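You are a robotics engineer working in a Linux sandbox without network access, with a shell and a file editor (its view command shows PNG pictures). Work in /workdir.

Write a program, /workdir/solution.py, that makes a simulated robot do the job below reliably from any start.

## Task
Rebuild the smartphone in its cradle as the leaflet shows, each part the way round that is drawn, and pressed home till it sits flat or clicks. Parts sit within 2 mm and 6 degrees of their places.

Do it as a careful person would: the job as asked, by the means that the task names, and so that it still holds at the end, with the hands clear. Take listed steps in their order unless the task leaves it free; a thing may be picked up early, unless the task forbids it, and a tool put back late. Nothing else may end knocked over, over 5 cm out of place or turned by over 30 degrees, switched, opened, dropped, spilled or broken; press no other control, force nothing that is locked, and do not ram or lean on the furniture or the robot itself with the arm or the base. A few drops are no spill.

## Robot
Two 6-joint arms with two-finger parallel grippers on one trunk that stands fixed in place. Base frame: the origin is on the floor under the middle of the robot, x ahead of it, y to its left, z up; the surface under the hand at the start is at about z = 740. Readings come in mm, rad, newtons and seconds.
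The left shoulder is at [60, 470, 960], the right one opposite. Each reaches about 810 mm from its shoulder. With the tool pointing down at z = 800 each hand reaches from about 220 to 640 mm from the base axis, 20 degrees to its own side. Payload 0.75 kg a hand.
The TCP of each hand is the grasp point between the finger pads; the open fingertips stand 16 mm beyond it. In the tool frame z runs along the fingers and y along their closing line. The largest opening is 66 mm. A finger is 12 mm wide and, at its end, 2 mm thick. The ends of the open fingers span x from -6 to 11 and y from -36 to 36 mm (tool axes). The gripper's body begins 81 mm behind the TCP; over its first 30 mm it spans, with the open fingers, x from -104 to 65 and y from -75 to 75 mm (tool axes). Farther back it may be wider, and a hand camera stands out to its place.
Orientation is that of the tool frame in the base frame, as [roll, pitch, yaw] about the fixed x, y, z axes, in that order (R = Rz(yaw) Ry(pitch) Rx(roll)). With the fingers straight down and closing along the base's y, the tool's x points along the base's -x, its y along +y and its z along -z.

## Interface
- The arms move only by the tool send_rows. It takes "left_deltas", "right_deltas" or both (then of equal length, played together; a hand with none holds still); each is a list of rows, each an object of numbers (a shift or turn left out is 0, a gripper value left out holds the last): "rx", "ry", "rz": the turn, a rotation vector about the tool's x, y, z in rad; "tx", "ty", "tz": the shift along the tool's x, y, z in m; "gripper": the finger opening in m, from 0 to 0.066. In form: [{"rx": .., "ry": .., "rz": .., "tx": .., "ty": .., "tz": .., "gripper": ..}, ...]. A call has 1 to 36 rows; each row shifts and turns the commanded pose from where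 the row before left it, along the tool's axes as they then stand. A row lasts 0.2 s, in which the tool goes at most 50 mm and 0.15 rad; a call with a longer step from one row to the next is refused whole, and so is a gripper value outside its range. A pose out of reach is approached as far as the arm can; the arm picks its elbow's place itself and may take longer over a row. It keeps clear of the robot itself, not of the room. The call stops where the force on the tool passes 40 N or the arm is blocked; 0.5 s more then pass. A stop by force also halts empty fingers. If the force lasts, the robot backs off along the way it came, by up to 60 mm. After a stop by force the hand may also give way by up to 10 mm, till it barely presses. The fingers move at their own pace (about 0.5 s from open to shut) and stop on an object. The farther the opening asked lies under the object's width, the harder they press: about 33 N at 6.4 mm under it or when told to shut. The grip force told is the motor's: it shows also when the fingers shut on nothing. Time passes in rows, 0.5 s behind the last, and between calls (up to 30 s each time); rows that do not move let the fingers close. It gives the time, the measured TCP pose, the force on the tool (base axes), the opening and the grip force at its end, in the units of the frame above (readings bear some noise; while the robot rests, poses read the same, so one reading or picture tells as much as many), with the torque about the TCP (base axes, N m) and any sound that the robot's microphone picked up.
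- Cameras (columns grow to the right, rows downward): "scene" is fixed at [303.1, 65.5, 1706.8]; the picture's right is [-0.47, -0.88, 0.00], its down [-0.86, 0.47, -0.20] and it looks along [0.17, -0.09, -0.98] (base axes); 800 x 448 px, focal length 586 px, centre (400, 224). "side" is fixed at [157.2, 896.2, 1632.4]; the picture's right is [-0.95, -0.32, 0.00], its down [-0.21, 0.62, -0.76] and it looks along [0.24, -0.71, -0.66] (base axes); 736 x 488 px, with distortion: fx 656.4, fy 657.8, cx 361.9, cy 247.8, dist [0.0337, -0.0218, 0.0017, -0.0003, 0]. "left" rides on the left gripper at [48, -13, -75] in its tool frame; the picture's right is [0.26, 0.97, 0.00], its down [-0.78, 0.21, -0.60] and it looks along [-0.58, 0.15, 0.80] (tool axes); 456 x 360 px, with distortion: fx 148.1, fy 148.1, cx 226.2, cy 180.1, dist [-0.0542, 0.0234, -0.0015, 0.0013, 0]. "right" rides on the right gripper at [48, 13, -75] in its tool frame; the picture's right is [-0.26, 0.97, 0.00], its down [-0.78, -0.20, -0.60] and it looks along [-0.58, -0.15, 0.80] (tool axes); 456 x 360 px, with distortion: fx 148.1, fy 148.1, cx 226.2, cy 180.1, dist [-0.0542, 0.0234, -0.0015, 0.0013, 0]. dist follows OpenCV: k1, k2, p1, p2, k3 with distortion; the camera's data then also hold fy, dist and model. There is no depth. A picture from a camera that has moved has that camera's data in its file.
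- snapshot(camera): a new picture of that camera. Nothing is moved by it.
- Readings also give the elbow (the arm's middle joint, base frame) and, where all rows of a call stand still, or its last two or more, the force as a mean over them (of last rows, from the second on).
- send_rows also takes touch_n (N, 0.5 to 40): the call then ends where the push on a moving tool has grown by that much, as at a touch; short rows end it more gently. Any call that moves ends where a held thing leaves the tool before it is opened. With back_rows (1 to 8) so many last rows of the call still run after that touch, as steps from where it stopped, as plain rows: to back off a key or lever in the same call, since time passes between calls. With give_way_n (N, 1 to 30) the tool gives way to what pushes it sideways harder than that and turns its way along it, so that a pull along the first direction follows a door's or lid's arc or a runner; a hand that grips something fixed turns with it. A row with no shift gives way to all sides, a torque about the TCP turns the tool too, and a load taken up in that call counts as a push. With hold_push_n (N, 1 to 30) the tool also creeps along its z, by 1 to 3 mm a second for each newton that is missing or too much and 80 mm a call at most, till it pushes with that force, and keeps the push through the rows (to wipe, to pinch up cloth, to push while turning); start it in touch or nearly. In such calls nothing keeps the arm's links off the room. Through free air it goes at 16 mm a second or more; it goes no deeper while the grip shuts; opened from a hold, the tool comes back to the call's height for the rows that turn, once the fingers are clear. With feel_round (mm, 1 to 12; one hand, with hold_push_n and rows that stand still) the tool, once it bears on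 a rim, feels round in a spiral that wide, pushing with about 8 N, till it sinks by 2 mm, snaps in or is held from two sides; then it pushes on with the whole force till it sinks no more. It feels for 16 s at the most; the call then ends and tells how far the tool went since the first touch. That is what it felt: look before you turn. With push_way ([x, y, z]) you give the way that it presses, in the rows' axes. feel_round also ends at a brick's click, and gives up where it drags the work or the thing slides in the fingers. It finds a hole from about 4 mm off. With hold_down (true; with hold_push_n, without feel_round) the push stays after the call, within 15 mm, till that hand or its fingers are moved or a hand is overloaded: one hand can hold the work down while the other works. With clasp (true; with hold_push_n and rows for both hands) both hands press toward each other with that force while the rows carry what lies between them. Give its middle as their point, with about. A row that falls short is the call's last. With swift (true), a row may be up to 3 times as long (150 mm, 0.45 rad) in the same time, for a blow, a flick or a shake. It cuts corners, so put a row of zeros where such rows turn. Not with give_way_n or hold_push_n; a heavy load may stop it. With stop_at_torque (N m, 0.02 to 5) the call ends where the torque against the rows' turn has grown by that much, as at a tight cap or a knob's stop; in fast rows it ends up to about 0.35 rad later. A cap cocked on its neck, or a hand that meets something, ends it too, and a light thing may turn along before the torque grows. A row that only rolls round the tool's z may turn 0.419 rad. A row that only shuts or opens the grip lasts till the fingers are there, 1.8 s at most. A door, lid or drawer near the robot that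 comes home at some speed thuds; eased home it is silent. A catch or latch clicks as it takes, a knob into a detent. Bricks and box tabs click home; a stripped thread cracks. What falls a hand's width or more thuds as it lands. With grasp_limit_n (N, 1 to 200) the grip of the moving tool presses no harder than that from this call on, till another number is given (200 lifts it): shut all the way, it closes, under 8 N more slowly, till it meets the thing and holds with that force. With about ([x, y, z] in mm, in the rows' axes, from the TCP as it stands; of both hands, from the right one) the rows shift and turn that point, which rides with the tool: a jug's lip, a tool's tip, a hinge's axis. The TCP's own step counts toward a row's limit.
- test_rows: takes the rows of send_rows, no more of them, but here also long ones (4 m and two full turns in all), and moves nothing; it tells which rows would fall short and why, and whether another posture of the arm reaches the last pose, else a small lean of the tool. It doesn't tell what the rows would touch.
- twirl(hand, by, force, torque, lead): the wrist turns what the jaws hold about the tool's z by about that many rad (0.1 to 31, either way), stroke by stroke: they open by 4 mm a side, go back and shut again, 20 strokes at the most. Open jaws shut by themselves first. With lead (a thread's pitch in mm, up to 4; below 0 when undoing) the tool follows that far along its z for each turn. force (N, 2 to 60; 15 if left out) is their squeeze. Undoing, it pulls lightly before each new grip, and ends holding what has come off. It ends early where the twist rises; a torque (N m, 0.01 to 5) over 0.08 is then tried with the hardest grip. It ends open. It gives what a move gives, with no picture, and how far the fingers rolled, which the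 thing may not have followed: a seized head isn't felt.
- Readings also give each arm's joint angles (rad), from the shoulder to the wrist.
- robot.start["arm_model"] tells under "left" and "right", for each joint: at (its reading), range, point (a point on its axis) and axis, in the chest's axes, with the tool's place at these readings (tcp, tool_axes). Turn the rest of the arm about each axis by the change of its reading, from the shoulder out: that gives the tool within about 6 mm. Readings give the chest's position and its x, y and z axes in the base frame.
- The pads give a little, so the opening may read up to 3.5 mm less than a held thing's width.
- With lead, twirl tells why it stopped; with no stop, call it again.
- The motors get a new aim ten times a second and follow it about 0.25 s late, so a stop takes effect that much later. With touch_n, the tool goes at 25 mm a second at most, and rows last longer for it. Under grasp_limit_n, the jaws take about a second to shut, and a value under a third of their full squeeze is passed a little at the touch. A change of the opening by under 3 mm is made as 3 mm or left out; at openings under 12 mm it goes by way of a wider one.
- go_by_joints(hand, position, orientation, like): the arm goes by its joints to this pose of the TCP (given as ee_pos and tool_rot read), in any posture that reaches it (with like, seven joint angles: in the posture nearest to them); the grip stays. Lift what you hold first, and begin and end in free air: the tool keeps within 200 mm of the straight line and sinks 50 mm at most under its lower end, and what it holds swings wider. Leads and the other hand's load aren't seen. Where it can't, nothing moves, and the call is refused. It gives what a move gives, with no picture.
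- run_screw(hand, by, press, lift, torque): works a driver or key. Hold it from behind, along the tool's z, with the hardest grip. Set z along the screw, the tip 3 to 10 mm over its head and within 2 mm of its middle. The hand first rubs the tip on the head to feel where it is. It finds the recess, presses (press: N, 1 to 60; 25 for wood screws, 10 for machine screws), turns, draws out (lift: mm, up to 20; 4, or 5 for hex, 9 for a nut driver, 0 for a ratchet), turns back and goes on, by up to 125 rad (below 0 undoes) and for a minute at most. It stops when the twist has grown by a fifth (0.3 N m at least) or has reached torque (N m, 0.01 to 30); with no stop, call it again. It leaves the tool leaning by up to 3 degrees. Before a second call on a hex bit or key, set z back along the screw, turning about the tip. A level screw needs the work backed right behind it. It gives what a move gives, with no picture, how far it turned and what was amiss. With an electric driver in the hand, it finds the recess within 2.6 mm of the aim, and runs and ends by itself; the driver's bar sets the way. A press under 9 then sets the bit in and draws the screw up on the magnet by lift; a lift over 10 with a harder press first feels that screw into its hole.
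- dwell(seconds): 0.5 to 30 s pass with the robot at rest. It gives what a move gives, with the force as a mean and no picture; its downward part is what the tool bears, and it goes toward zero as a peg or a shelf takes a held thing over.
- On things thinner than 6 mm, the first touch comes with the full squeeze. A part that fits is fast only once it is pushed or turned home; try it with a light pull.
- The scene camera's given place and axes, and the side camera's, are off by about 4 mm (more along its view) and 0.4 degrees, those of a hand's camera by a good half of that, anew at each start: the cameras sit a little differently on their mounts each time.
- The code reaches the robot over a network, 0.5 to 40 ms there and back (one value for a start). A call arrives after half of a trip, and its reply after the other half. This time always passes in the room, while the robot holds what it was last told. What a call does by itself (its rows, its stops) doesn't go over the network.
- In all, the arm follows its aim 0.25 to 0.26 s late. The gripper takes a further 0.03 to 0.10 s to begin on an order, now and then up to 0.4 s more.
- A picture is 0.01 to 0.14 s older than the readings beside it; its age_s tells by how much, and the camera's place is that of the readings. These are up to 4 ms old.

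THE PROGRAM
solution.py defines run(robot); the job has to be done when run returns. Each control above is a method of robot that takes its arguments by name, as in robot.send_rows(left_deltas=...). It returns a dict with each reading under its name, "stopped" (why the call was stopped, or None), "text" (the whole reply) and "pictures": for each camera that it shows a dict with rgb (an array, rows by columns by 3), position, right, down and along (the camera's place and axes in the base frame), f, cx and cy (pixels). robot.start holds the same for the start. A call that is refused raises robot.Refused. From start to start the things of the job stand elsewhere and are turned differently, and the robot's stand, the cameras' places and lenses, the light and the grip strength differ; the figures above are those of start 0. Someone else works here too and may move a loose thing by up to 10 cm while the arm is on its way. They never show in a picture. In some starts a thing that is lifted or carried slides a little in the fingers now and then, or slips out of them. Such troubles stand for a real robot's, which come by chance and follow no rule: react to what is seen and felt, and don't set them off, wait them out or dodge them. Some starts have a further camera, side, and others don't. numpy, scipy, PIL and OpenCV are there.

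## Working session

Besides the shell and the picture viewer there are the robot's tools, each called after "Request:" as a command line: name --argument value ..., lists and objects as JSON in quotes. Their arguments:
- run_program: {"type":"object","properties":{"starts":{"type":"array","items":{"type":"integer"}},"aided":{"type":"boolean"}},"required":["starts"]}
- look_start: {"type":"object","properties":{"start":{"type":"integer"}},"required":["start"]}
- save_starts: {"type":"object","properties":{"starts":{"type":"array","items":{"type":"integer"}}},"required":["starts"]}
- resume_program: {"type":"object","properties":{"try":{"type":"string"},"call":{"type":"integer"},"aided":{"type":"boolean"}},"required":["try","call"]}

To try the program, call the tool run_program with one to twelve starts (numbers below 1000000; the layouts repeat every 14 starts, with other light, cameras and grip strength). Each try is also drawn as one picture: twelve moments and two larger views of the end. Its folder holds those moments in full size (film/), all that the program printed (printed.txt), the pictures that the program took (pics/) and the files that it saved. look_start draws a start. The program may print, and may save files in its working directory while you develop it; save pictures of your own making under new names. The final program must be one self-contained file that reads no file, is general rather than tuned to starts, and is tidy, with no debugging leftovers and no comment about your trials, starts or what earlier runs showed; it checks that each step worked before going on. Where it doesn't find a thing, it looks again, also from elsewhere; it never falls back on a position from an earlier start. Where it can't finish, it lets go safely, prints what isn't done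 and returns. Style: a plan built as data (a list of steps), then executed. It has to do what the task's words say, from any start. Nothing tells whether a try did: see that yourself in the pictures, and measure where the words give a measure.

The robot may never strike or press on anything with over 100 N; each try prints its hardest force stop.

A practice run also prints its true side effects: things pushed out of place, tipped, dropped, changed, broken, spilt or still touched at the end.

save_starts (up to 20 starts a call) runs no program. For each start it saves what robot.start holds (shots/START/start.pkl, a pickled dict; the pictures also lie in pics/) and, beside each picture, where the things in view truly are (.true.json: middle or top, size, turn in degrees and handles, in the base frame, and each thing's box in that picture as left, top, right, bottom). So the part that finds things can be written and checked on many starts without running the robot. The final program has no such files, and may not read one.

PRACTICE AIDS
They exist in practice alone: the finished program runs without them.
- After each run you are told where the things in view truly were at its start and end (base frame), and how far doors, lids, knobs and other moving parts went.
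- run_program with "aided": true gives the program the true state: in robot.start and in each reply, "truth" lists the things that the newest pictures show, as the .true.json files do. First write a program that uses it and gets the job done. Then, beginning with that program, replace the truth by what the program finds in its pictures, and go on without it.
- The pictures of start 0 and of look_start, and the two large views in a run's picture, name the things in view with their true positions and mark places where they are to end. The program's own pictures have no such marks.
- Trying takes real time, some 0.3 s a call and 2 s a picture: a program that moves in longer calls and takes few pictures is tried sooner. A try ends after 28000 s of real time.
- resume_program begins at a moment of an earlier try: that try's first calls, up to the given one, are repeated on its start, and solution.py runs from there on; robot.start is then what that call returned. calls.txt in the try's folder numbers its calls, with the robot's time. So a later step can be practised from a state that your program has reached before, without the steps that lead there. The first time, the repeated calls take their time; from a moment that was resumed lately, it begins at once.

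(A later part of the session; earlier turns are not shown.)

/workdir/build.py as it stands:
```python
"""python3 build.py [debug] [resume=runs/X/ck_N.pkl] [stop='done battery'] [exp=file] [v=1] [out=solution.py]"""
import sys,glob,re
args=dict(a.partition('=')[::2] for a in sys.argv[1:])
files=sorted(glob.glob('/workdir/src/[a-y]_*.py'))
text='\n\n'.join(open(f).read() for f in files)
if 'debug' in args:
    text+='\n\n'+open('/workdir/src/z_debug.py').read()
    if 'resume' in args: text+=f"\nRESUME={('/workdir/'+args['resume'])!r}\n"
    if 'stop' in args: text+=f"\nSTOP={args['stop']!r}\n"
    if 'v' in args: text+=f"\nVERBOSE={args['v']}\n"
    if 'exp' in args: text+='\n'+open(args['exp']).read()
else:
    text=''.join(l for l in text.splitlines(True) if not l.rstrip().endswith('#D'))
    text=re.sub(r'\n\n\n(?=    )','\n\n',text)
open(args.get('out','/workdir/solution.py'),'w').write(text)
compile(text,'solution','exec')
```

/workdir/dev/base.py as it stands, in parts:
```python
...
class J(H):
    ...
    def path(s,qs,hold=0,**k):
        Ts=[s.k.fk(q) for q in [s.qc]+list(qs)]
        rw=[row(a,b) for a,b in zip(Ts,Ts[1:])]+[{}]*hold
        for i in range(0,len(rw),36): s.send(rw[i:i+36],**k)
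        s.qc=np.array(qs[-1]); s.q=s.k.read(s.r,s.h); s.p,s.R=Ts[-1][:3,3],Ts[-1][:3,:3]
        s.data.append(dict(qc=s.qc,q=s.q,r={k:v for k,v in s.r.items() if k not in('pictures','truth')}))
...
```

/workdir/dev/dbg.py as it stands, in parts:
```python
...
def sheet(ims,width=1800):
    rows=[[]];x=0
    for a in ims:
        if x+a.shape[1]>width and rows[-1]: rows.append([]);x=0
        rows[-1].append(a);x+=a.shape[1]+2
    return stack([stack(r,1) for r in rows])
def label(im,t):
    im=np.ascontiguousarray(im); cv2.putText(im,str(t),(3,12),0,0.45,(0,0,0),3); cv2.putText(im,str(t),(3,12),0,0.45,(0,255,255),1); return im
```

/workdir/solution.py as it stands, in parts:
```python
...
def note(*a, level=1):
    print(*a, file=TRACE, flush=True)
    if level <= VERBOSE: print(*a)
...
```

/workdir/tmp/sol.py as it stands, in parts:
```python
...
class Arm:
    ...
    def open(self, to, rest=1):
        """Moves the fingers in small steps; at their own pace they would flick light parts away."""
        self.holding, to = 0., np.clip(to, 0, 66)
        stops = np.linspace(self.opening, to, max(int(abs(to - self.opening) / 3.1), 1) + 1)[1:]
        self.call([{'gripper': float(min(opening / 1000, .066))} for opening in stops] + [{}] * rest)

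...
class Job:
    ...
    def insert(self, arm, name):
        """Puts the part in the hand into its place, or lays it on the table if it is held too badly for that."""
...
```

Request:
run_program --starts '[165]' --aided true

```text
start 165: the program ran to its end; ended at 1284 s after 727 calls; force stops 0; side effects: none; picture: runs/114_start165/film.png
truly, at the start (base frame, mm): screen frame middle [533.0, 211.0, 756.0], turned -79.0 degrees; earpiece middle [618.0, -237.0, 755.0], turned -80.0 degrees; loudspeaker middle [542.0, -124.0, 756.0], turned -80.0 degrees; vibration unit middle [564.0, -246.0, 756.0], turned -80.0 degrees; main board middle [398.0, 185.0, 755.0], turned -79.0 degrees; flat battery pack middle [381.0, 274.0, 756.0], turned -79.0 degrees; main camera middle [596.0, -115.0, 756.0], turned -80.0 degrees; wide camera middle [607.0, -176.0, 756.0], turned -80.0 degrees; charging socket block middle [553.0, -185.0, 756.0], turned -80.0 degrees; chip shield middle [493.0, -161.0, 754.0], turned -80.0 degrees; card reader middle [505.0, -230.0, 754.0], turned -80.0 degrees; board cover middle [435.0, -161.0, 754.0], turned -80.0 degrees; speaker cover middle [451.0, -250.0, 754.0], turned -80.0 degrees; back cover middle [471.0, 386.0, 748.0], turned 10.0 degrees; wide parts mat middle [473.0, 245.0, 746.0], turned -79.0 degrees; module mat middle [523.0, -191.0, 746.0], turned -80.0 degrees
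truly, at the end (base frame, mm): screen frame middle [540.0, 45.0, 761.0], turned -90.0 degrees; earpiece middle [596.0, 27.0, 764.0], turned -90.0 degrees; loudspeaker middle [489.0, 61.0, 765.0], turned -90.0 degrees; vibration unit middle [489.0, 23.0, 765.0], turned -90.0 degrees; main board middle [572.0, 45.0, 764.0], turned -90.0 degrees; flat battery pack middle [529.0, 45.0, 765.0], turned -90.0 degrees; main camera middle [594.0, 64.0, 766.0], turned -90.0 degrees; wide camera middle [595.0, 48.0, 765.0], turned -89.0 degrees; charging socket block middle [489.0, 39.0, 765.0], turned -90.0 degrees; chip shield middle [572.0, 56.0, 766.0], turned -92.0 degrees; card reader middle [572.0, 31.0, 766.0], turned -90.0 degrees; board cover middle [572.0, 45.0, 768.0], turned -90.0 degrees; speaker cover middle [489.0, 45.0, 768.0], turned -90.0 degrees; back cover middle [540.0, 45.0, 766.0], turned -90.0 degrees; wide plug middle [354.0, -458.0, 744.0], turned -90.0 degrees; wide parts mat middle [473.0, 245.0, 746.0], turned -79.0 degrees
-6.7  -27.54 -29.13] misfit [ 0.41 -0.01]
CK 513 done chip shield t=927 truth [572.0, 56.0, 766.0] yaw -92.0 tilt 0 [764.0, 767.0]
  INSPECT main board 3 [ 0.33 -0.25  0.11  2.35 22.87 -3.29] misfit [0.42 0.45]
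CK 519 done main board t=937 truth [572.0, 44.0, 764.0] yaw -90.0 tilt 0 [762.0, 766.0]
  DRAWN battery True corner [-0.31 -0.22 -0.21] [-4. -4.  2.] worst [-0.31 -0.15]
  INSPECT battery 3 [-0.27  0.24  0.27 10.74  5.12 -1.33] misfit [0.31 0.7 ]
CK 552 done battery t=990 truth [528.0, 46.0, 765.0] yaw -90.0 tilt 0 [762.0, 767.0]
  INSPECT vibration unit 3 [-0.09 -0.41 -0.67 -4.58 -0.67 13.71] misfit [ 0.52 -0.64]
  INSPECT loudspeaker 3 [ -0.31  -0.25  -0.4   -1.99  28.24 -13.95] misfit [ 0.47 -0.12]
CK 558 done vibration unit t=1000 truth [488.0, 24.0, 765.0] yaw -90.0 tilt 0 [762.0, 767.0]
CK 558 done loudspeaker t=1000 truth [488.0, 61.0, 765.0] yaw -90.0 tilt 0 [762.0, 767.0]
  HOVER speaker cover 2 lift 0.0 [-0.21 -0.3   5.21] [109.  -0.   1.]
  INSPECT speaker cover 3 [-0.37  0.03  0.44 -5.84 55.31  0.7 ] misfit [0.41 1.1 ]
  PRESSED speaker cover 17 True
  INSPECT speaker cover 3 [-0.19 -0.1  -0.99 -5.91 34.5   5.67] misfit [ 0.35 -0.52]
CK 602 done speaker cover t=1078 truth [488.0, 45.0, 768.0] yaw -90.0 tilt 0 [768.0, 769.0]
  INSPECT main board 3 [ 0.36 -0.22 -0.08  0.31 -1.75 -0.28] misfit [ 0.36 -0.05]
CK 608 done main board t=1088 truth [572.0, 45.0, 764.0] yaw -90.0 tilt 0 [762.0, 766.0]
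  HOVER board cover 2 lift 0.0 [-0.18  0.6   3.21] [ 3. -1. -0.]
  INSPECT board cover 3 [ 0.43 -0.29  0.88  4.71 -8.74  4.07] misfit [0.54 1.11]
  PRESSED board cover 12 True
  INSPECT board cover 3 [  0.13  -0.11  -0.21   3.98 -15.06  -1.78] misfit [0.18 0.08]
CK 668 done board cover t=1185 truth [572.0, 45.0, 768.0] yaw -90.0 tilt 0 [768.0, 769.0]
  INSPECT battery 3 [-0.27  0.19  0.4   2.55  7.33  0.14] misfit [0.28 0.67]
CK 674 done battery t=1194 truth [529.0, 45.0, 765.0] yaw -90.0 tilt 0 [762.0, 767.0]
  INSPECT earpiece 3 [-0.21 -0.02 -0.04 16.66 -3.9   4.75] misfit [0.25 0.13]
CK 680 done earpiece t=1205 truth [596.0, 27.0, 764.0] yaw -90.0 tilt 0 [762.0, 767.0]
  HOVER back cover 2 lift 0.0 [0.01 0.56 1.79] [ 2.  2. -3.]
  INSPECT back cover 3 [ 0.08 -0.07 -0.16  9.32 -5.25 -2.21] misfit [0.22 0.47]
  PRESSED back cover 22 True
  INSPECT back cover 3 [ 1.35 -0.63 -1.97 -9.16 -9.   -0.95] misfit [ 1.38 -1.08]
CK 726 done back cover t=1280 truth [540.0, 45.0, 766.0] yaw -90.0 tilt 0 [762.0, 771.0]
FINISHED
END calls 727 pictures 179 cpu 176
```

```bash
cd /workdir && python3 build.py && python3 -m py_compile solution.py && awk 'length>140' solution.py | wc -l && grep -c "#D\|note(\|pickle\|truth" solution.py; cp -r src tmp/src_115 && cp solution.py tmp/solution_115.py && diff tmp/solution_112.py solution.py
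```

```text
0
0
851a852,862
> def colour_cast(seen, expected):
>     """By how much the light has shifted the tones of the table and the mats; a mat may lie where the table is expected."""
>     def votes(shifts):
>         return smooth(np.float32(np.histogram2d(*shifts[:, 1:].T, 61, [(-.305, .305)] * 2)[0]), 2.5).ravel()
> 
>     casts = np.array(list(product(np.linspace(-.3, .3, 61), repeat=2)))
>     likelihood = (votes(seen - expected) + .8 * votes(seen - tones(colour_of('mat')))) * np.exp(-2 * np.square(casts).sum(1))
>     plain = np.linalg.norm((seen - expected)[:, 1:] - casts[likelihood.argmax()], axis=1) < .08
>     return np.median((seen - expected)[plain], axis=0) if plain.any() else 0
> 
> 
961,963c972,973
<         for limit in (.18, .12, .08):
<             plain = inside & np.isin(paints, ('table', 'mat'))[known] & (np.linalg.norm((image - behind)[..., 1:], axis=2) < limit)
<             image -= np.median((image - behind)[plain], axis=0) if plain.any() else 0
---
>         ground = inside & np.isin(paints, ('table', 'mat'))[known]
>         image -= colour_cast(image[ground], behind[ground])
```

Request:
run_program --starts '[170,171,172,173,174,175,176,177,178,179]'

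```text
start 170: the program ran to its end; ended at 1188 s after 742 calls; force stops 1, the hardest at 40 N; side effects: none; picture: runs/115_start170/film.png
truly, at the start (base frame, mm): screen frame middle [552.0, 103.0, 756.0], turned -78.0 degrees; earpiece middle [548.0, -359.0, 755.0], turned -104.0 degrees; loudspeaker middle [526.0, -225.0, 756.0], turned -104.0 degrees; vibration unit middle [495.0, -345.0, 756.0], turned -104.0 degrees; main board middle [418.0, 75.0, 755.0], turned -78.0 degrees; flat battery pack middle [400.0, 163.0, 756.0], turned -78.0 degrees; main camera middle [579.0, -239.0, 756.0], turned -104.0 degrees; wide camera middle [564.0, -299.0, 756.0], turned -104.0 degrees; charging socket block middle [510.0, -285.0, 756.0], turned -104.0 degrees; chip shield middle [466.0, -238.0, 754.0], turned -104.0 degrees; card reader middle [448.0, -306.0, 754.0], turned -104.0 degrees; board cover middle [413.0, -214.0, 754.0], turned -104.0 degrees; speaker cover middle [391.0, -301.0, 754.0], turned -104.0 degrees; back cover middle [525.0, 219.0, 750.0], turned -93.0 degrees; wide parts mat middle [492.0, 136.0, 746.0], turned -78.0 degrees; module mat middle [481.0, -278.0, 746.0], turned -104.0 degrees
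truly, at the end (base frame, mm): screen frame middle [540.0, -55.0, 761.0], turned -90.0 degrees; earpiece middle [596.0, -72.0, 764.0], turned -90.0 degrees; loudspeaker middle [489.0, -39.0, 765.0], turned -89.0 degrees; vibration unit middle [489.0, -76.0, 765.0], turned -90.0 degrees; main board middle [572.0, -55.0, 764.0], turned -90.0 degrees; flat battery pack middle [529.0, -55.0, 765.0], turned -90.0 degrees; wide camera middle [595.0, -52.0, 765.0], turned -90.0 degrees; charging socket block middle [489.0, -61.0, 765.0], turned -91.0 degrees; chip shield middle [572.0, -43.0, 766.0], turned -91.0 degrees; card reader middle [572.0, -69.0, 766.0], turned -91.0 degrees; board cover middle [572.0, -55.0, 768.0], turned -91.0 degrees; speaker cover middle [489.0, -55.0, 768.0], turned -91.0 degrees; back cover middle [540.0, -55.0, 766.0], turned -90.0 degrees; power button middle [385.0, 470.0, 754.0], turned -90.0 degrees; module mat middle [481.0, -278.0, 746.0], turned -104.0 degrees; top cap middle [444.0, 505.0, 751.0], turned -90.0 degrees

start 171: the program ran to its end; ended at 1223 s after 708 calls; force stops 0; side effects: none; picture: runs/115_start171/film.png
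truly, at the start (base frame, mm): screen frame middle [569.0, 210.0, 756.0], turned -80.0 degrees; earpiece middle [604.0, -277.0, 755.0], turned -97.0 degrees; loudspeaker middle [564.0, -147.0, 756.0], turned -97.0 degrees; vibration unit middle [549.0, -270.0, 756.0], turned -97.0 degrees; main board middle [435.0, 186.0, 755.0], turned -80.0 degrees; flat battery pack middle [419.0, 274.0, 756.0], turned -80.0 degrees; main camera middle [619.0, -154.0, 756.0], turned -97.0 degrees; wide camera middle [611.0, -215.0, 756.0], turned -97.0 degrees; charging socket block middle [557.0, -209.0, 756.0], turned -97.0 degrees; chip shield middle [506.0, -167.0, 754.0], turned -97.0 degrees; card reader middle [498.0, -237.0, 754.0], turned -97.0 degrees; board cover middle [451.0, -150.0, 754.0], turned -97.0 degrees; speaker cover middle [440.0, -240.0, 754.0], turned -97.0 degrees; back cover middle [595.0, 355.0, 748.0], turned 80.0 degrees; wide parts mat middle [510.0, 245.0, 746.0], turned -80.0 degrees; module mat middle [527.0, -205.0, 746.0], turned -97.0 degrees
truly, at the end (base frame, mm): screen frame middle [540.0, 45.0, 761.0], turned -90.0 degrees; earpiece middle [596.0, 27.0, 764.0], turned -90.0 degrees; loudspeaker middle [489.0, 61.0, 765.0], turned -90.0 degrees; vibration unit middle [489.0, 24.0, 765.0], turned -90.0 degrees; main board middle [572.0, 45.0, 764.0], turned -90.0 degrees; flat battery pack middle [529.0, 45.0, 765.0], turned -90.0 degrees; main camera middle [594.0, 65.0, 766.0], turned -91.0 degrees; wide camera middle [595.0, 48.0, 765.0], turned -91.0 degrees; charging socket block middle [488.0, 39.0, 765.0], turned -90.0 degrees; chip shield middle [572.0, 56.0, 766.0], turned -92.0 degrees; card reader middle [572.0, 31.0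, 766.0], turned -90.0 degrees; board cover middle [572.0, 45.0, 768.0], turned -89.0 degrees; speaker cover middle [489.0, 45.0, 768.0], turned -90.0 degrees; back cover middle [540.0, 45.0, 766.0], turned -90.0 degrees; wide plug middle [355.0, -458.0, 744.0], turned -90.0 degrees; wide parts mat middle [510.0, 245.0, 746.0], turned -80.0 degrees

start 172: the program ran to its end; ended at 1132 s after 688 calls; force stops 0; side effects: none; picture: runs/115_start172/film.png
truly, at the start (base frame, mm): screen frame middle [570.0, 149.0, 756.0], turned -84.0 degrees; earpiece middle [553.0, -305.0, 755.0], turned -104.0 degrees; loudspeaker middle [530.0, -172.0, 756.0], turned -104.0 degrees; vibration unit middle [500.0, -292.0, 756.0], turned -104.0 degrees; main board middle [434.0, 136.0, 755.0], turned -84.0 degrees; flat battery pack middle [425.0, 225.0, 756.0], turned -84.0 degrees; main camera middle [583.0, -185.0, 756.0], turned -104.0 degrees; wide camera middle [568.0, -245.0, 756.0], turned -104.0 degrees; charging socket block middle [515.0, -232.0, 756.0], turned -104.0 degrees; chip shield middle [470.0, -184.0, 754.0], turned -104.0 degrees; card reader middle [453.0, -252.0, 754.0], turned -104.0 degrees; board cover middle [417.0, -161.0, 754.0], turned -104.0 degrees; speaker cover middle [395.0, -248.0, 754.0], turned -104.0 degrees; back cover middle [534.0, 320.0, 748.0], turned 64.0 degrees; module mat middle [486.0, -224.0, 746.0], turned -104.0 degrees; wide parts mat middle [514.0, 189.0, 746.0], turned -84.0 degrees
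truly, at the end (base frame, mm): screen frame middle [540.0, -5.0, 761.0], turned -90.0 degrees; earpiece middle [596.0, -22.0, 764.0], turned -90.0 degrees; loudspeaker middle [489.0, 11.0, 765.0], turned -90.0 degrees; vibration unit middle [488.0, -26.0, 765.0], turned -90.0 degrees; main board middle [572.0, -5.0, 764.0], turned -90.0 degrees; flat battery pack middle [529.0, -5.0, 765.0], turned -90.0 degrees; main camera middle [594.0, 15.0, 766.0], turned -91.0 degrees; charging socket block middle [488.0, -10.0, 765.0], turned -90.0 degrees; chip shield middle [572.0, 6.0, 766.0], turned -92.0 degrees; card reader middle [572.0, -19.0, 766.0], turned -90.0 degrees; speaker cover middle [488.0, -5.0, 768.0], turned -91.0 degrees; back cover middle [540.0, -5.0, 766.0], turned -90.0 degrees; power button middle [385.0, 520.0, 754.0], turned -90.0 degrees; module mat middle [486.0, -224.0, 746.0], turned -104.0 degrees; wide plug middle [354.0, -508.0, 744.0], turned -90.0 degrees; wide parts mat middle [514.0, 189.0, 746.0], turned -84.0 degrees

start 173: the program ran to its end; ended at 1116 s after 671 calls; force stops 0; side effects: none; picture: runs/115_start173/film.png
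truly, at the start (base frame, mm): screen frame middle [545.0, 153.0, 756.0], turned -80.0 degrees; earpiece middle [625.0, -314.0, 755.0], turned -86.0 degrees; loudspeaker middle [562.0, -195.0, 756.0], turned -86.0 degrees; vibration unit middle [570.0, -318.0, 756.0], turned -86.0 degrees; main board middle [410.0, 129.0, 755.0], turned -80.0 degrees; flat battery pack middle [394.0, 217.0, 756.0], turned -80.0 degrees; main camera middle [617.0, -191.0, 756.0], turned -86.0 degrees; wide camera middle [621.0, -252.0, 756.0], turned -86.0 degrees; charging socket block middle [566.0, -256.0, 756.0], turned -86.0 degrees; chip shield middle [509.0, -225.0, 754.0], turned -86.0 degrees; card reader middle [514.0, -295.0, 754.0], turned -86.0 degrees; board cover middle [451.0, -219.0, 754.0], turned -86.0 degrees; speaker cover middle [458.0, -309.0, 754.0], turned -86.0 degrees; back cover middle [559.0, 280.0, 750.0], turned 121.0 degrees; wide parts mat middle [485.0, 188.0, 746.0], turned -80.0 degrees; module mat middle [536.0, -259.0, 746.0], turned -86.0 degrees
truly, at the end (base frame, mm): screen frame middle [540.0, -55.0, 761.0], turned -90.0 degrees; earpiece middle [596.0, -72.0, 764.0], turned -90.0 degrees; loudspeaker middle [488.0, -39.0, 765.0], turned -90.0 degrees; vibration unit middle [489.0, -76.0, 765.0], turned -90.0 degrees; main board middle [572.0, -55.0, 764.0], turned -90.0 degrees; flat battery pack middle [529.0, -55.0, 765.0], turned -90.0 degrees; main camera middle [594.0, -35.0, 766.0], turned -91.0 degrees; wide camera middle [595.0, -51.0, 765.0], turned -91.0 degrees; charging socket block middle [489.0, -60.0, 765.0], turned -90.0 degrees; chip shield middle [572.0, -43.0, 766.0], turned -89.0 degrees; card reader middle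 [572.0, -69.0, 766.0], turned -89.0 degrees; board cover middle [572.0, -54.0, 768.0], turned -91.0 degrees; speaker cover middle [489.0, -55.0, 768.0], turned -91.0 degrees; back cover middle [540.0, -55.0, 766.0], turned -90.0 degrees; power button middle [385.0, 470.0, 754.0], turned -90.0 degrees; top cap middle [444.0, 505.0, 751.0], turned -90.0 degrees

start 174: the program ran to its end; ended at 1269 s after 741 calls; force stops 0; side effects: none; picture: runs/115_start174/film.png
truly, at the start (base frame, mm): screen frame middle [540.0, 188.0, 756.0], turned -101.0 degrees; earpiece middle [575.0, -265.0, 755.0], turned -100.0 degrees; loudspeaker middle [542.0, -134.0, 756.0], turned -100.0 degrees; vibration unit middle [521.0, -256.0, 756.0], turned -100.0 degrees; main board middle [405.0, 215.0, 755.0], turned -101.0 degrees; flat battery pack middle [423.0, 303.0, 756.0], turned -101.0 degrees; main camera middle [596.0, -143.0, 756.0], turned -100.0 degrees; wide camera middle [585.0, -204.0, 756.0], turned -100.0 degrees; charging socket block middle [531.0, -195.0, 756.0], turned -100.0 degrees; chip shield middle [483.0, -151.0, 754.0], turned -100.0 degrees; card reader middle [471.0, -220.0, 754.0], turned -100.0 degrees; board cover middle [428.0, -131.0, 754.0], turned -100.0 degrees; speaker cover middle [413.0, -220.0, 754.0], turned -100.0 degrees; back cover middle [523.0, 305.0, 750.0], turned -15.0 degrees; wide parts mat middle [498.0, 242.0, 746.0], turned -101.0 degrees; module mat middle [501.0, -190.0, 746.0], turned -100.0 degrees
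truly, at the end (base frame, mm): screen frame middle [540.0, 45.0, 761.0], turned -90.0 degrees; earpiece middle [596.0, 27.0, 764.0], turned -90.0 degrees; loudspeaker middle [488.0, 60.0, 765.0], turned -90.0 degrees; vibration unit middle [488.0, 23.0, 765.0], turned -90.0 degrees; main board middle [572.0, 45.0, 764.0], turned -90.0 degrees; flat battery pack middle [529.0, 45.0, 765.0], turned -90.0 degrees; main camera middle [594.0, 64.0, 766.0], turned -90.0 degrees; wide camera middle [595.0, 48.0, 765.0], turned -91.0 degrees; charging socket block middle [489.0, 39.0, 765.0], turned -90.0 degrees; chip shield middle [572.0, 56.0, 766.0], turned -93.0 degrees; card reader middle [572.0, 31.0, 766.0], turned -92.0 degrees; board cover middle [572.0, 45.0, 768.0], turned -90.0 degrees; speaker cover middle [489.0, 45.0, 768.0], turned -90.0 degrees; back cover middle [540.0, 45.0, 766.0], turned -90.0 degrees; wide plug middle [354.0, -458.0, 744.0], turned -90.0 degrees; wide parts mat middle [498.0, 242.0, 746.0], turned -101.0 degrees

start 175: the program ran to its end; ended at 1166 s after 709 calls; force stops 0; side effects: none; picture: runs/115_start175/film.png
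truly, at the start (base frame, mm): screen frame middle [565.0, 200.0, 756.0], turned -94.0 degrees; earpiece middle [579.0, -274.0, 755.0], turned -95.0 degrees; loudspeaker middle [535.0, -146.0, 756.0], turned -95.0 degrees; vibration unit middle [524.0, -270.0, 756.0], turned -95.0 degrees; main board middle [429.0, 211.0, 755.0], turned -94.0 degrees; flat battery pack middle [436.0, 300.0, 756.0], turned -94.0 degrees; main camera middle [590.0, -151.0, 756.0], turned -95.0 degrees; wide camera middle [584.0, -213.0, 756.0], turned -95.0 degrees; charging socket block middle [529.0, -208.0, 756.0], turned -95.0 degrees; chip shield middle [478.0, -168.0, 754.0], turned -95.0 degrees; card reader middle [472.0, -238.0, 754.0], turned -95.0 degrees; board cover middle [422.0, -153.0, 754.0], turned -95.0 degrees; speaker cover middle [414.0, -243.0, 754.0], turned -95.0 degrees; back cover middle [496.0, 121.0, 750.0], turned -102.0 degrees; module mat middle [500.0, -205.0, 746.0], turned -95.0 degrees; wide plug middle [354.0, -458.0, 744.0], turned -90.0 degrees
truly, at the end (base frame, mm): screen frame middle [540.0, 45.0, 761.0], turned -90.0 degrees; earpiece middle [596.0, 27.0, 764.0], turned -90.0 degrees; loudspeaker middle [489.0, 60.0, 765.0], turned -90.0 degrees; vibration unit middle [489.0, 23.0, 765.0], turned -90.0 degrees; main board middle [572.0, 45.0, 764.0], turned -90.0 degrees; flat battery pack middle [529.0, 45.0, 765.0], turned -90.0 degrees; main camera middle [594.0, 64.0, 766.0], turned -89.0 degrees; wide camera middle [595.0, 48.0, 765.0], turned -90.0 degrees; charging socket block middle [489.0, 39.0, 765.0], turned -90.0 degrees; chip shield middle [572.0, 56.0, 766.0], turned -92.0 degrees; card reader middle [572.0, 31.0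, 766.0], turned -91.0 degrees; board cover middle [572.0, 45.0, 768.0], turned -90.0 degrees; speaker cover middle [489.0, 45.0, 768.0], turned -90.0 degrees; back cover middle [540.0, 45.0, 766.0], turned -90.0 degrees; wide plug middle [354.0, -458.0, 744.0], turned -90.0 degrees; wide parts mat middle [517.0, 249.0, 746.0], turned -94.0 degrees

start 176: the program ran to its end; ended at 1049 s after 641 calls; force stops 0; side effects: none; picture: runs/115_start176/film.png
truly, at the start (base frame, mm): screen frame middle [553.0, 155.0, 756.0], turned -75.0 degrees; earpiece middle [607.0, -311.0, 755.0], turned -93.0 degrees; loudspeaker middle [559.0, -184.0, 756.0], turned -93.0 degrees; vibration unit middle [553.0, -308.0, 756.0], turned -93.0 degrees; main board middle [421.0, 120.0, 755.0], turned -75.0 degrees; flat battery pack middle [398.0, 207.0, 756.0], turned -75.0 degrees; main camera middle [614.0, -187.0, 756.0], turned -93.0 degrees; wide camera middle [611.0, -249.0, 756.0], turned -93.0 degrees; charging socket block middle [556.0, -246.0, 756.0], turned -93.0 degrees; chip shield middle [503.0, -208.0, 754.0], turned -93.0 degrees; card reader middle [499.0, -278.0, 754.0], turned -93.0 degrees; board cover middle [446.0, -195.0, 754.0], turned -93.0 degrees; speaker cover middle [442.0, -285.0, 754.0], turned -93.0 degrees; back cover middle [510.0, 272.0, 750.0], turned 53.0 degrees; module mat middle [526.0, -244.0, 746.0], turned -93.0 degrees; wide plug middle [354.0, -558.0, 744.0], turned -90.0 degrees
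truly, at the end (base frame, mm): screen frame middle [540.0, -55.0, 761.0], turned -90.0 degrees; earpiece middle [596.0, -72.0, 764.0], turned -90.0 degrees; loudspeaker middle [488.0, -40.0, 765.0], turned -90.0 degrees; vibration unit middle [489.0, -77.0, 765.0], turned -90.0 degrees; main board middle [572.0, -55.0, 764.0], turned -90.0 degrees; flat battery pack middle [529.0, -55.0, 765.0], turned -90.0 degrees; main camera middle [594.0, -35.0, 766.0], turned -92.0 degrees; wide camera middle [595.0, -52.0, 765.0], turned -91.0 degrees; charging socket block middle [489.0, -61.0, 765.0], turned -91.0 degrees; chip shield middle [572.0, -43.0, 766.0], turned -91.0 degrees; card reader middle [572.0, -69.0, 766.0], turned -91.0 degrees; board cover middle [572.0, -55.0, 768.0], turned -90.0 degrees; speaker cover middle [489.0, -55.0, 768.0], turned -90.0 degrees; back cover middle [540.0, -55.0, 766.0], turned -90.0 degrees; top cap middle [444.0, 505.0, 751.0], turned -90.0 degrees; module mat middle [526.0, -244.0, 746.0], turned -93.0 degrees

start 177: the program ran to its end; ended at 1314 s after 777 calls; force stops 0; side effects: none; picture: runs/115_start177/film.png
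truly, at the start (base frame, mm): screen frame middle [530.0, 227.0, 756.0], turned -88.0 degrees; earpiece middle [579.0, -153.0, 755.0], turned -87.0 degrees; loudspeaker middle [518.0, -33.0, 756.0], turned -87.0 degrees; vibration unit middle [525.0, -157.0, 756.0], turned -87.0 degrees; main board middle [394.0, 223.0, 755.0], turned -88.0 degrees; flat battery pack middle [390.0, 312.0, 756.0], turned -88.0 degrees; main camera middle [573.0, -30.0, 756.0], turned -87.0 degrees; wide camera middle [576.0, -92.0, 756.0], turned -87.0 degrees; charging socket block middle [521.0, -95.0, 756.0], turned -87.0 degrees; chip shield middle [464.0, -63.0, 754.0], turned -87.0 degrees; card reader middle [468.0, -133.0, 754.0], turned -87.0 degrees; board cover middle [407.0, -56.0, 754.0], turned -87.0 degrees; speaker cover middle [412.0, -146.0, 754.0], turned -87.0 degrees; back cover middle [514.0, 391.0, 749.0], turned -15.0 degrees; wide parts mat middle [477.0, 270.0, 746.0], turned -88.0 degrees; module mat middle [491.0, -96.0, 746.0], turned -87.0 degrees
truly, at the end (base frame, mm): screen frame middle [540.0, 95.0, 761.0], turned -90.0 degrees; earpiece middle [596.0, 77.0, 764.0], turned -90.0 degrees; loudspeaker middle [489.0, 111.0, 765.0], turned -91.0 degrees; vibration unit middle [489.0, 74.0, 765.0], turned -90.0 degrees; flat battery pack middle [529.0, 95.0, 765.0], turned -90.0 degrees; main camera middle [594.0, 115.0, 766.0], turned -90.0 degrees; wide camera middle [595.0, 98.0, 765.0], turned -91.0 degrees; charging socket block middle [489.0, 89.0, 765.0], turned -90.0 degrees; chip shield middle [572.0, 106.0, 766.0], turned -91.0 degrees; card reader middle [572.0, 81.0, 766.0], turned -91.0 degrees; board cover middle [572.0, 95.0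, 768.0], turned -86.0 degrees; speaker cover middle [489.0, 95.0, 768.0], turned -90.0 degrees; back cover middle [540.0, 95.0, 766.0], turned -90.0 degrees; wide plug middle [355.0, -408.0, 744.0], turned -90.0 degrees; wide parts mat middle [477.0, 270.0, 746.0], turned -88.0 degrees; charging lead middle [266.0, -461.0, 742.0]

start 178: the program ran to its end; ended at 1123 s after 657 calls; force stops 0; side effects: none; picture: runs/115_start178/film.png
truly, at the start (base frame, mm): screen frame middle [549.0, 208.0, 756.0], turned -69.0 degrees; earpiece middle [535.0, -189.0, 755.0], turned -98.0 degrees; loudspeaker middle [499.0, -58.0, 756.0], turned -98.0 degrees; vibration unit middle [481.0, -181.0, 756.0], turned -98.0 degrees; main board middle [421.0, 159.0, 755.0], turned -69.0 degrees; flat battery pack middle [390.0, 244.0, 756.0], turned -69.0 degrees; main camera middle [553.0, -66.0, 756.0], turned -98.0 degrees; wide camera middle [544.0, -127.0, 756.0], turned -98.0 degrees; charging socket block middle [490.0, -120.0, 756.0], turned -98.0 degrees; chip shield middle [440.0, -77.0, 754.0], turned -98.0 degrees; card reader middle [430.0, -146.0, 754.0], turned -98.0 degrees; board cover middle [386.0, -59.0, 754.0], turned -98.0 degrees; speaker cover middle [373.0, -148.0, 754.0], turned -98.0 degrees; back cover middle [519.0, 349.0, 750.0], turned -104.0 degrees; wide parts mat middle [485.0, 232.0, 746.0], turned -69.0 degrees; module mat middle [460.0, -115.0, 746.0], turned -98.0 degrees
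truly, at the end (base frame, mm): screen frame middle [540.0, 45.0, 761.0], turned -90.0 degrees; earpiece middle [596.0, 27.0, 764.0], turned -90.0 degrees; loudspeaker middle [488.0, 61.0, 765.0], turned -90.0 degrees; vibration unit middle [488.0, 24.0, 765.0], turned -90.0 degrees; main board middle [572.0, 45.0, 764.0], turned -90.0 degrees; flat battery pack middle [529.0, 45.0, 765.0], turned -90.0 degrees; main camera middle [594.0, 65.0, 766.0], turned -91.0 degrees; wide camera middle [595.0, 48.0, 765.0], turned -90.0 degrees; charging socket block middle [489.0, 39.0, 765.0], turned -90.0 degrees; chip shield middle [572.0, 56.0, 766.0], turned -92.0 degrees; card reader middle [572.0, 31.0, 766.0], turned -90.0 degrees; board cover middle [572.0, 45.0, 768.0], turned -90.0 degrees; speaker cover middle [489.0, 45.0, 768.0], turned -90.0 degrees; back cover middle [540.0, 45.0, 766.0], turned -90.0 degrees; wide plug middle [355.0, -458.0, 744.0], turned -90.0 degrees; wide parts mat middle [485.0, 232.0, 746.0], turned -69.0 degrees

start 179: the program ran to its end; ended at 1239 s after 744 calls; force stops 0; side effects: none; picture: runs/115_start179/film.png
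truly, at the start (base frame, mm): screen frame middle [533.0, 211.0, 756.0], turned -79.0 degrees; earpiece middle [618.0, -237.0, 755.0], turned -80.0 degrees; loudspeaker middle [542.0, -124.0, 756.0], turned -80.0 degrees; vibration unit middle [564.0, -246.0, 756.0], turned -80.0 degrees; main board middle [398.0, 185.0, 755.0], turned -79.0 degrees; flat battery pack middle [381.0, 274.0, 756.0], turned -79.0 degrees; main camera middle [596.0, -115.0, 756.0], turned -80.0 degrees; wide camera middle [607.0, -176.0, 756.0], turned -80.0 degrees; charging socket block middle [553.0, -185.0, 756.0], turned -80.0 degrees; chip shield middle [493.0, -161.0, 754.0], turned -80.0 degrees; card reader middle [505.0, -230.0, 754.0], turned -80.0 degrees; board cover middle [435.0, -161.0, 754.0], turned -80.0 degrees; speaker cover middle [451.0, -250.0, 754.0], turned -80.0 degrees; back cover middle [471.0, 386.0, 748.0], turned 10.0 degrees; wide parts mat middle [473.0, 245.0, 746.0], turned -79.0 degrees; module mat middle [523.0, -191.0, 746.0], turned -80.0 degrees
truly, at the end (base frame, mm): screen frame middle [540.0, 45.0, 761.0], turned -90.0 degrees; earpiece middle [596.0, 27.0, 764.0], turned -90.0 degrees; vibration unit middle [488.0, 24.0, 765.0], turned -90.0 degrees; main board middle [572.0, 45.0, 764.0], turned -90.0 degrees; flat battery pack middle [529.0, 45.0, 765.0], turned -90.0 degrees; wide camera middle [595.0, 48.0, 765.0], turned -91.0 degrees; charging socket block middle [488.0, 39.0, 765.0], turned -90.0 degrees; chip shield middle [572.0, 56.0, 766.0], turned -91.0 degrees; card reader middle [572.0, 31.0, 766.0], turned -91.0 degrees; board cover middle [572.0, 45.0, 768.0], turned -90.0 degrees; speaker cover middle [488.0,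 45.0, 768.0], turned -90.0 degrees; back cover middle [540.0, 45.0, 766.0], turned -90.0 degrees; wide plug middle [354.0, -458.0, 744.0], turned -90.0 degrees; wide parts mat middle [473.0, 245.0, 746.0], turned -79.0 degrees; charging lead middle [266.0, -511.0, 742.0]; narrow plug middle [355.0, -562.0, 744.0], turned -90.0 degrees
```

```bash
cd /workdir && python3 - <<'EOF'
import sys,glob,json,cv2,numpy as np
sys.path.insert(0,'dev'); import dbg
ims=[]
for s,y in ((170,-55),(172,-5),(177,95),(179,45)):
    run=f'115_start{s}'
    fs=sorted(glob.glob(f'runs/{run}/pics/*_*.json'),key=lambda f:int(f.split('/')[-1].split('_')[0]))
    row=[]
    for f in fs[-40:]:
        n,cam=f.split('/')[-1][:-5].split('_')[:2]
        c=json.load(open(f)); p=np.array([c['right'],c['down'],c['along']])@(np.array([545,y,765])-c['position'])
        x,yy=p[:2]/p[2]; r2=x*x+yy*yy; g=1+r2*(c['dist'][0]+r2*c['dist'][1]); u,v=int(x*g*c['f']+c['cx']),int(yy*g*c['f']+c['cy'])
        if not(0<=u<456 and 0<=v<360) or np.linalg.norm(p)>165: continue
        h=105
        im=cv2.copyMakeBorder(cv2.imread(f[:-4]+'png'),h,h,h,h,cv2.BORDER_CONSTANT)[v:v+2*h,u+25:u+2*h-25]
        b,gr,r=im.astype(int).transpose(2,0,1); teal=((gr-r>45)&(gr>b-8)).mean()
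        row.append((teal,dbg.label(cv2.resize(im,None,fx=1.6,fy=1.6,interpolation=cv2.INTER_CUBIC),f"{s} {n} {cam[0]}")))
    open_=[im for t,im in row if t<.08]
    ims+=open_[-5:]+[row[-3][1]]
cv2.imwrite('tmp/v.png',dbg.sheet(ims,1560))
EOF
cat runs/115_start170/printed.txt; cut -d' ' -f4- runs/115_start170/calls.txt | sort | uniq -c; grep -n -i "stop\|force" runs/115_start170/calls.txt | head; ls runs/115_start170 runs/115_start170/film
```

```text
    547 send_rows
    195 snapshot
runs/115_start170:
calls.txt
film
film.png
pics
printed.txt
solution.py

runs/115_start170/film:
00_0s.png
01_45s.png
02_94s.png
03_136s.png
04_189s.png
05_264s.png
06_414s.png
07_569s.png
08_704s.png
09_826s.png
10_1020s.png
11_1188s.png
```

View /workdir/tmp/v.png

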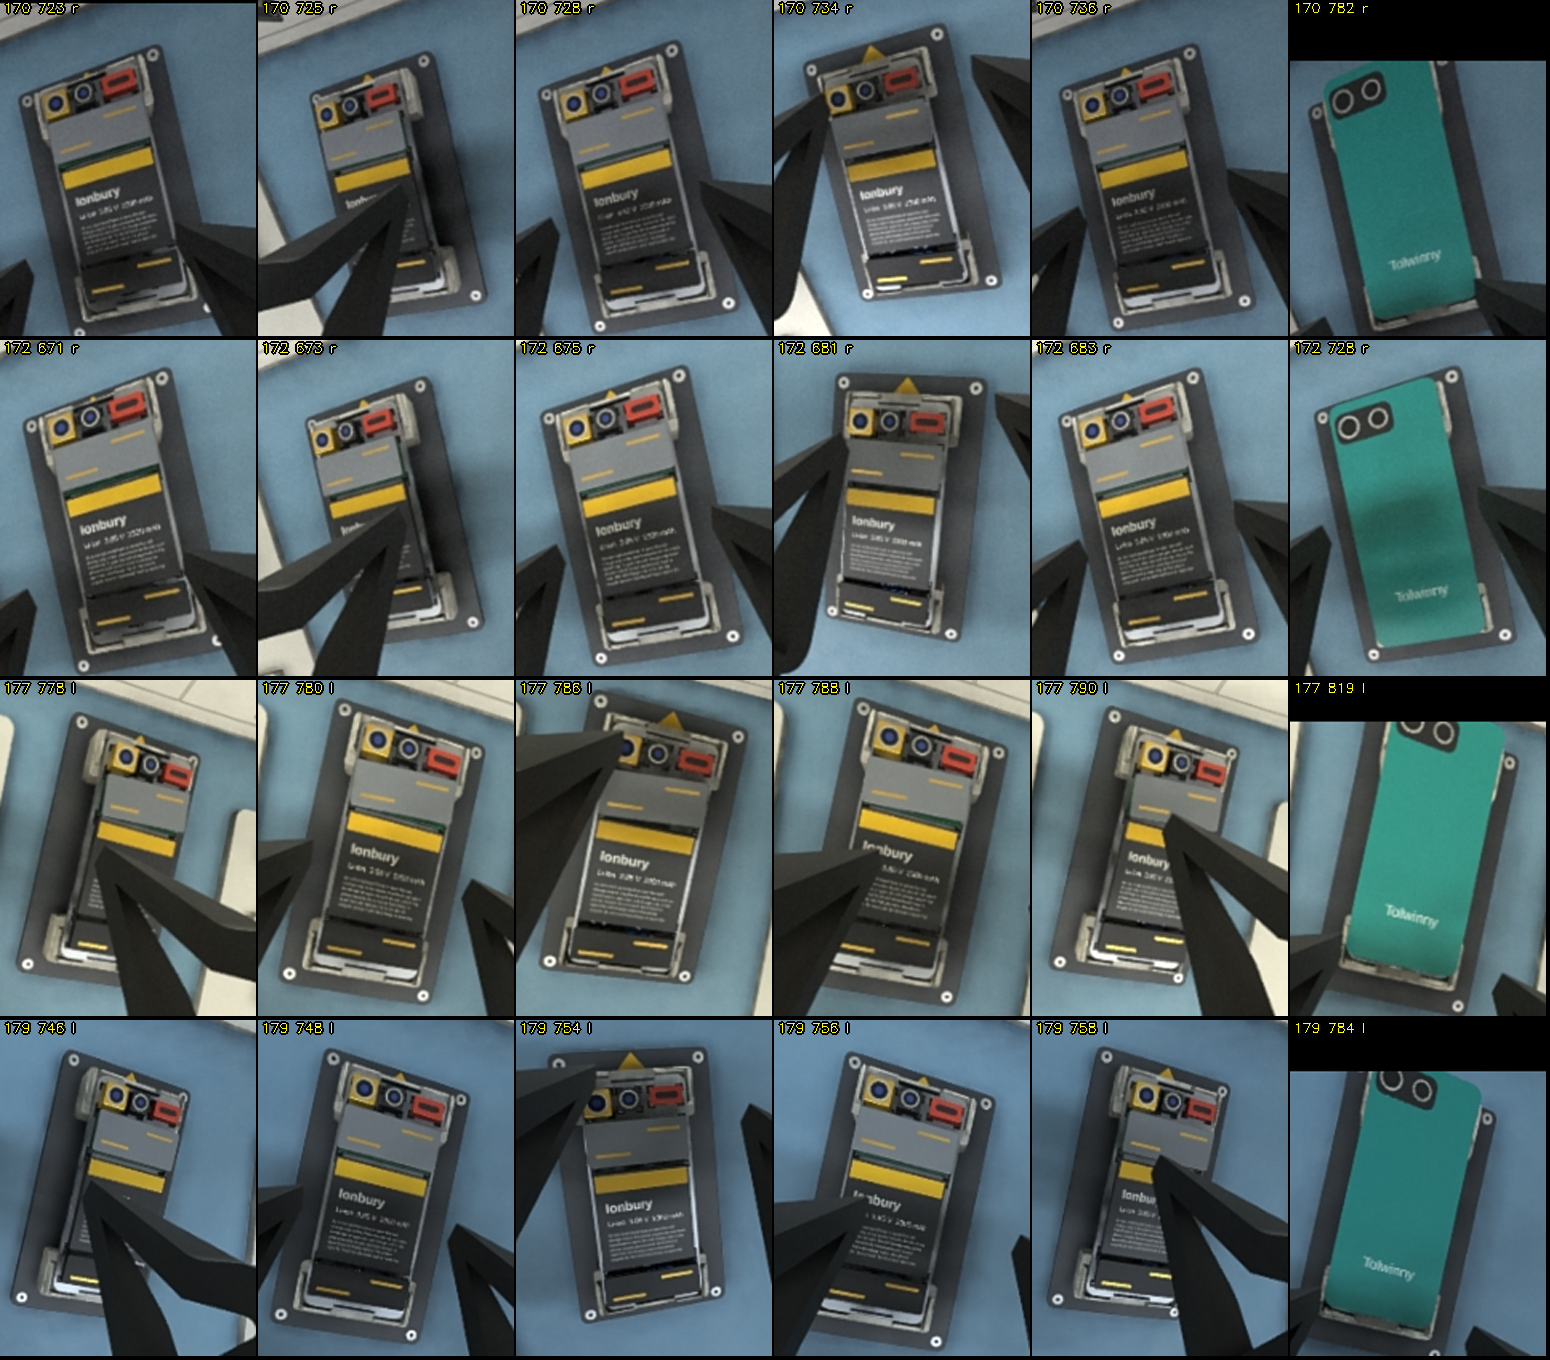

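```bash
cd /workdir && cat runs/115_start170/pics/723_right.json | head -c 700; echo; python3 - <<'EOF'
import sys,glob,json,cv2,numpy as np
sys.path.insert(0,'dev'); import dbg
AX={'left':np.array([[.26,.97,0],[-.78,.21,-.6],[-.58,.15,.8]]),'right':np.array([[-.26,.97,0],[-.78,-.2,-.6],[-.58,-.15,.8]])}
POS={'left':np.array([48,-13,-75.]),'right':np.array([48,13,-75.])}
for s in range(170,180):
    fs=sorted(glob.glob(f'runs/115_start{s}/pics/*_*.json'),key=lambda f:int(f.split('/')[-1].split('_')[0]))
    out=[]
    for f in fs:
        n,cam=f.split('/')[-1][:-5].split('_')[:2]
        if cam not in AX or n=='000': continue
        c=json.load(open(f)); R=np.array([c['right'],c['down'],c['along']]).T@AX[cam]
        tip=np.array(c['position'])+R@((0,0,16)-POS[cam])
        out.append((int(n),cam[0],tip))
    print(s,len(out),'high looks:',[(n,c,*map(int,t)) for n,c,t in out[4:] if t[2]>800 and t[2]>np.median([u[2] for _,cc,u in out if cc==c and 785<u[2]<803])+6])
EOF
```

```text
{"position": [481.2, -50.5, 899.4], "right": [-0.1701, -0.9753, -0.1404], "down": [-0.9853, 0.166, 0.0401], "along": [-0.0158, 0.1452, -0.9893], "f": 148.1, "cx": 226.2, "cy": 180.1, "fy": 148.1, "dist": [-0.0542, 0.0234, -0.0015, 0.0013, 0], "model": "radial", "age_s": 0.095}
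170 195 high looks: [(624, 'r', 374, -293, 804)]
171 184 high looks: [(439, 'l', 387, -6, 808)]
172 174 high looks: [(216, 'l', 590, -28, 810)]
173 180 high looks: [(352, 'r', 387, -9, 807)]
174 179 high looks: []
175 188 high looks: [(534, 'l', 563, 38, 808)]
176 172 high looks: []
177 179 high looks: [(754, 'l', 546, 96, 809)]
178 172 high looks: []
179 188 high looks: [(510, 'l', 430, 2, 806), (572, 'l', 422, 226, 802), (698, 'l', 482, 17, 809)]
```

View /workdir/runs/115_start170/film.png

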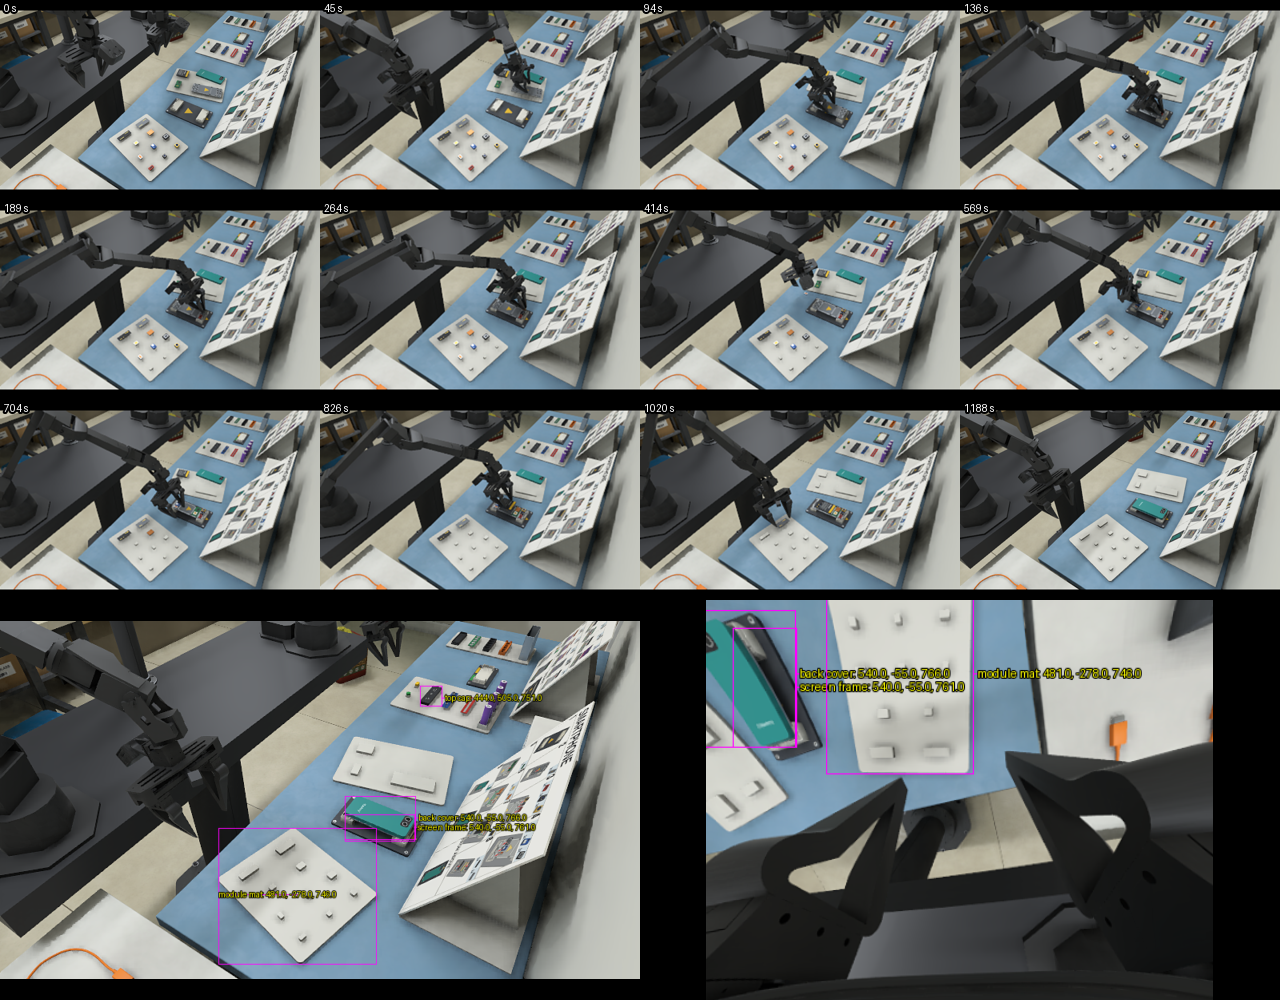

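```bash
cd /workdir && python3 - <<'EOF'
import sys,glob,json,cv2,numpy as np
sys.path.insert(0,'dev'); import dbg
ims=[]
for s,n in ((170,624),(171,439),(172,216),(173,352),(175,534),(177,754),(179,510),(179,572),(179,698)):
    fs=sorted(glob.glob(f'runs/115_start{s}/pics/*_*.png'),key=lambda f:int(f.split('/')[-1].split('_')[0]))
    fs=[f for f in fs if f.endswith(('left.png','right.png'))]
    i=[int(f.split('/')[-1].split('_')[0]) for f in fs].index(n)
    for f in fs[i-1:i+2]:
        ims.append(dbg.label(cv2.imread(f)[20:250,100:360].copy(),f"{s} {f.split('/')[-1][:5]}"))
cv2.imwrite('tmp/v.png',dbg.sheet(ims,1580))
EOF
```

```text
(no output)
```

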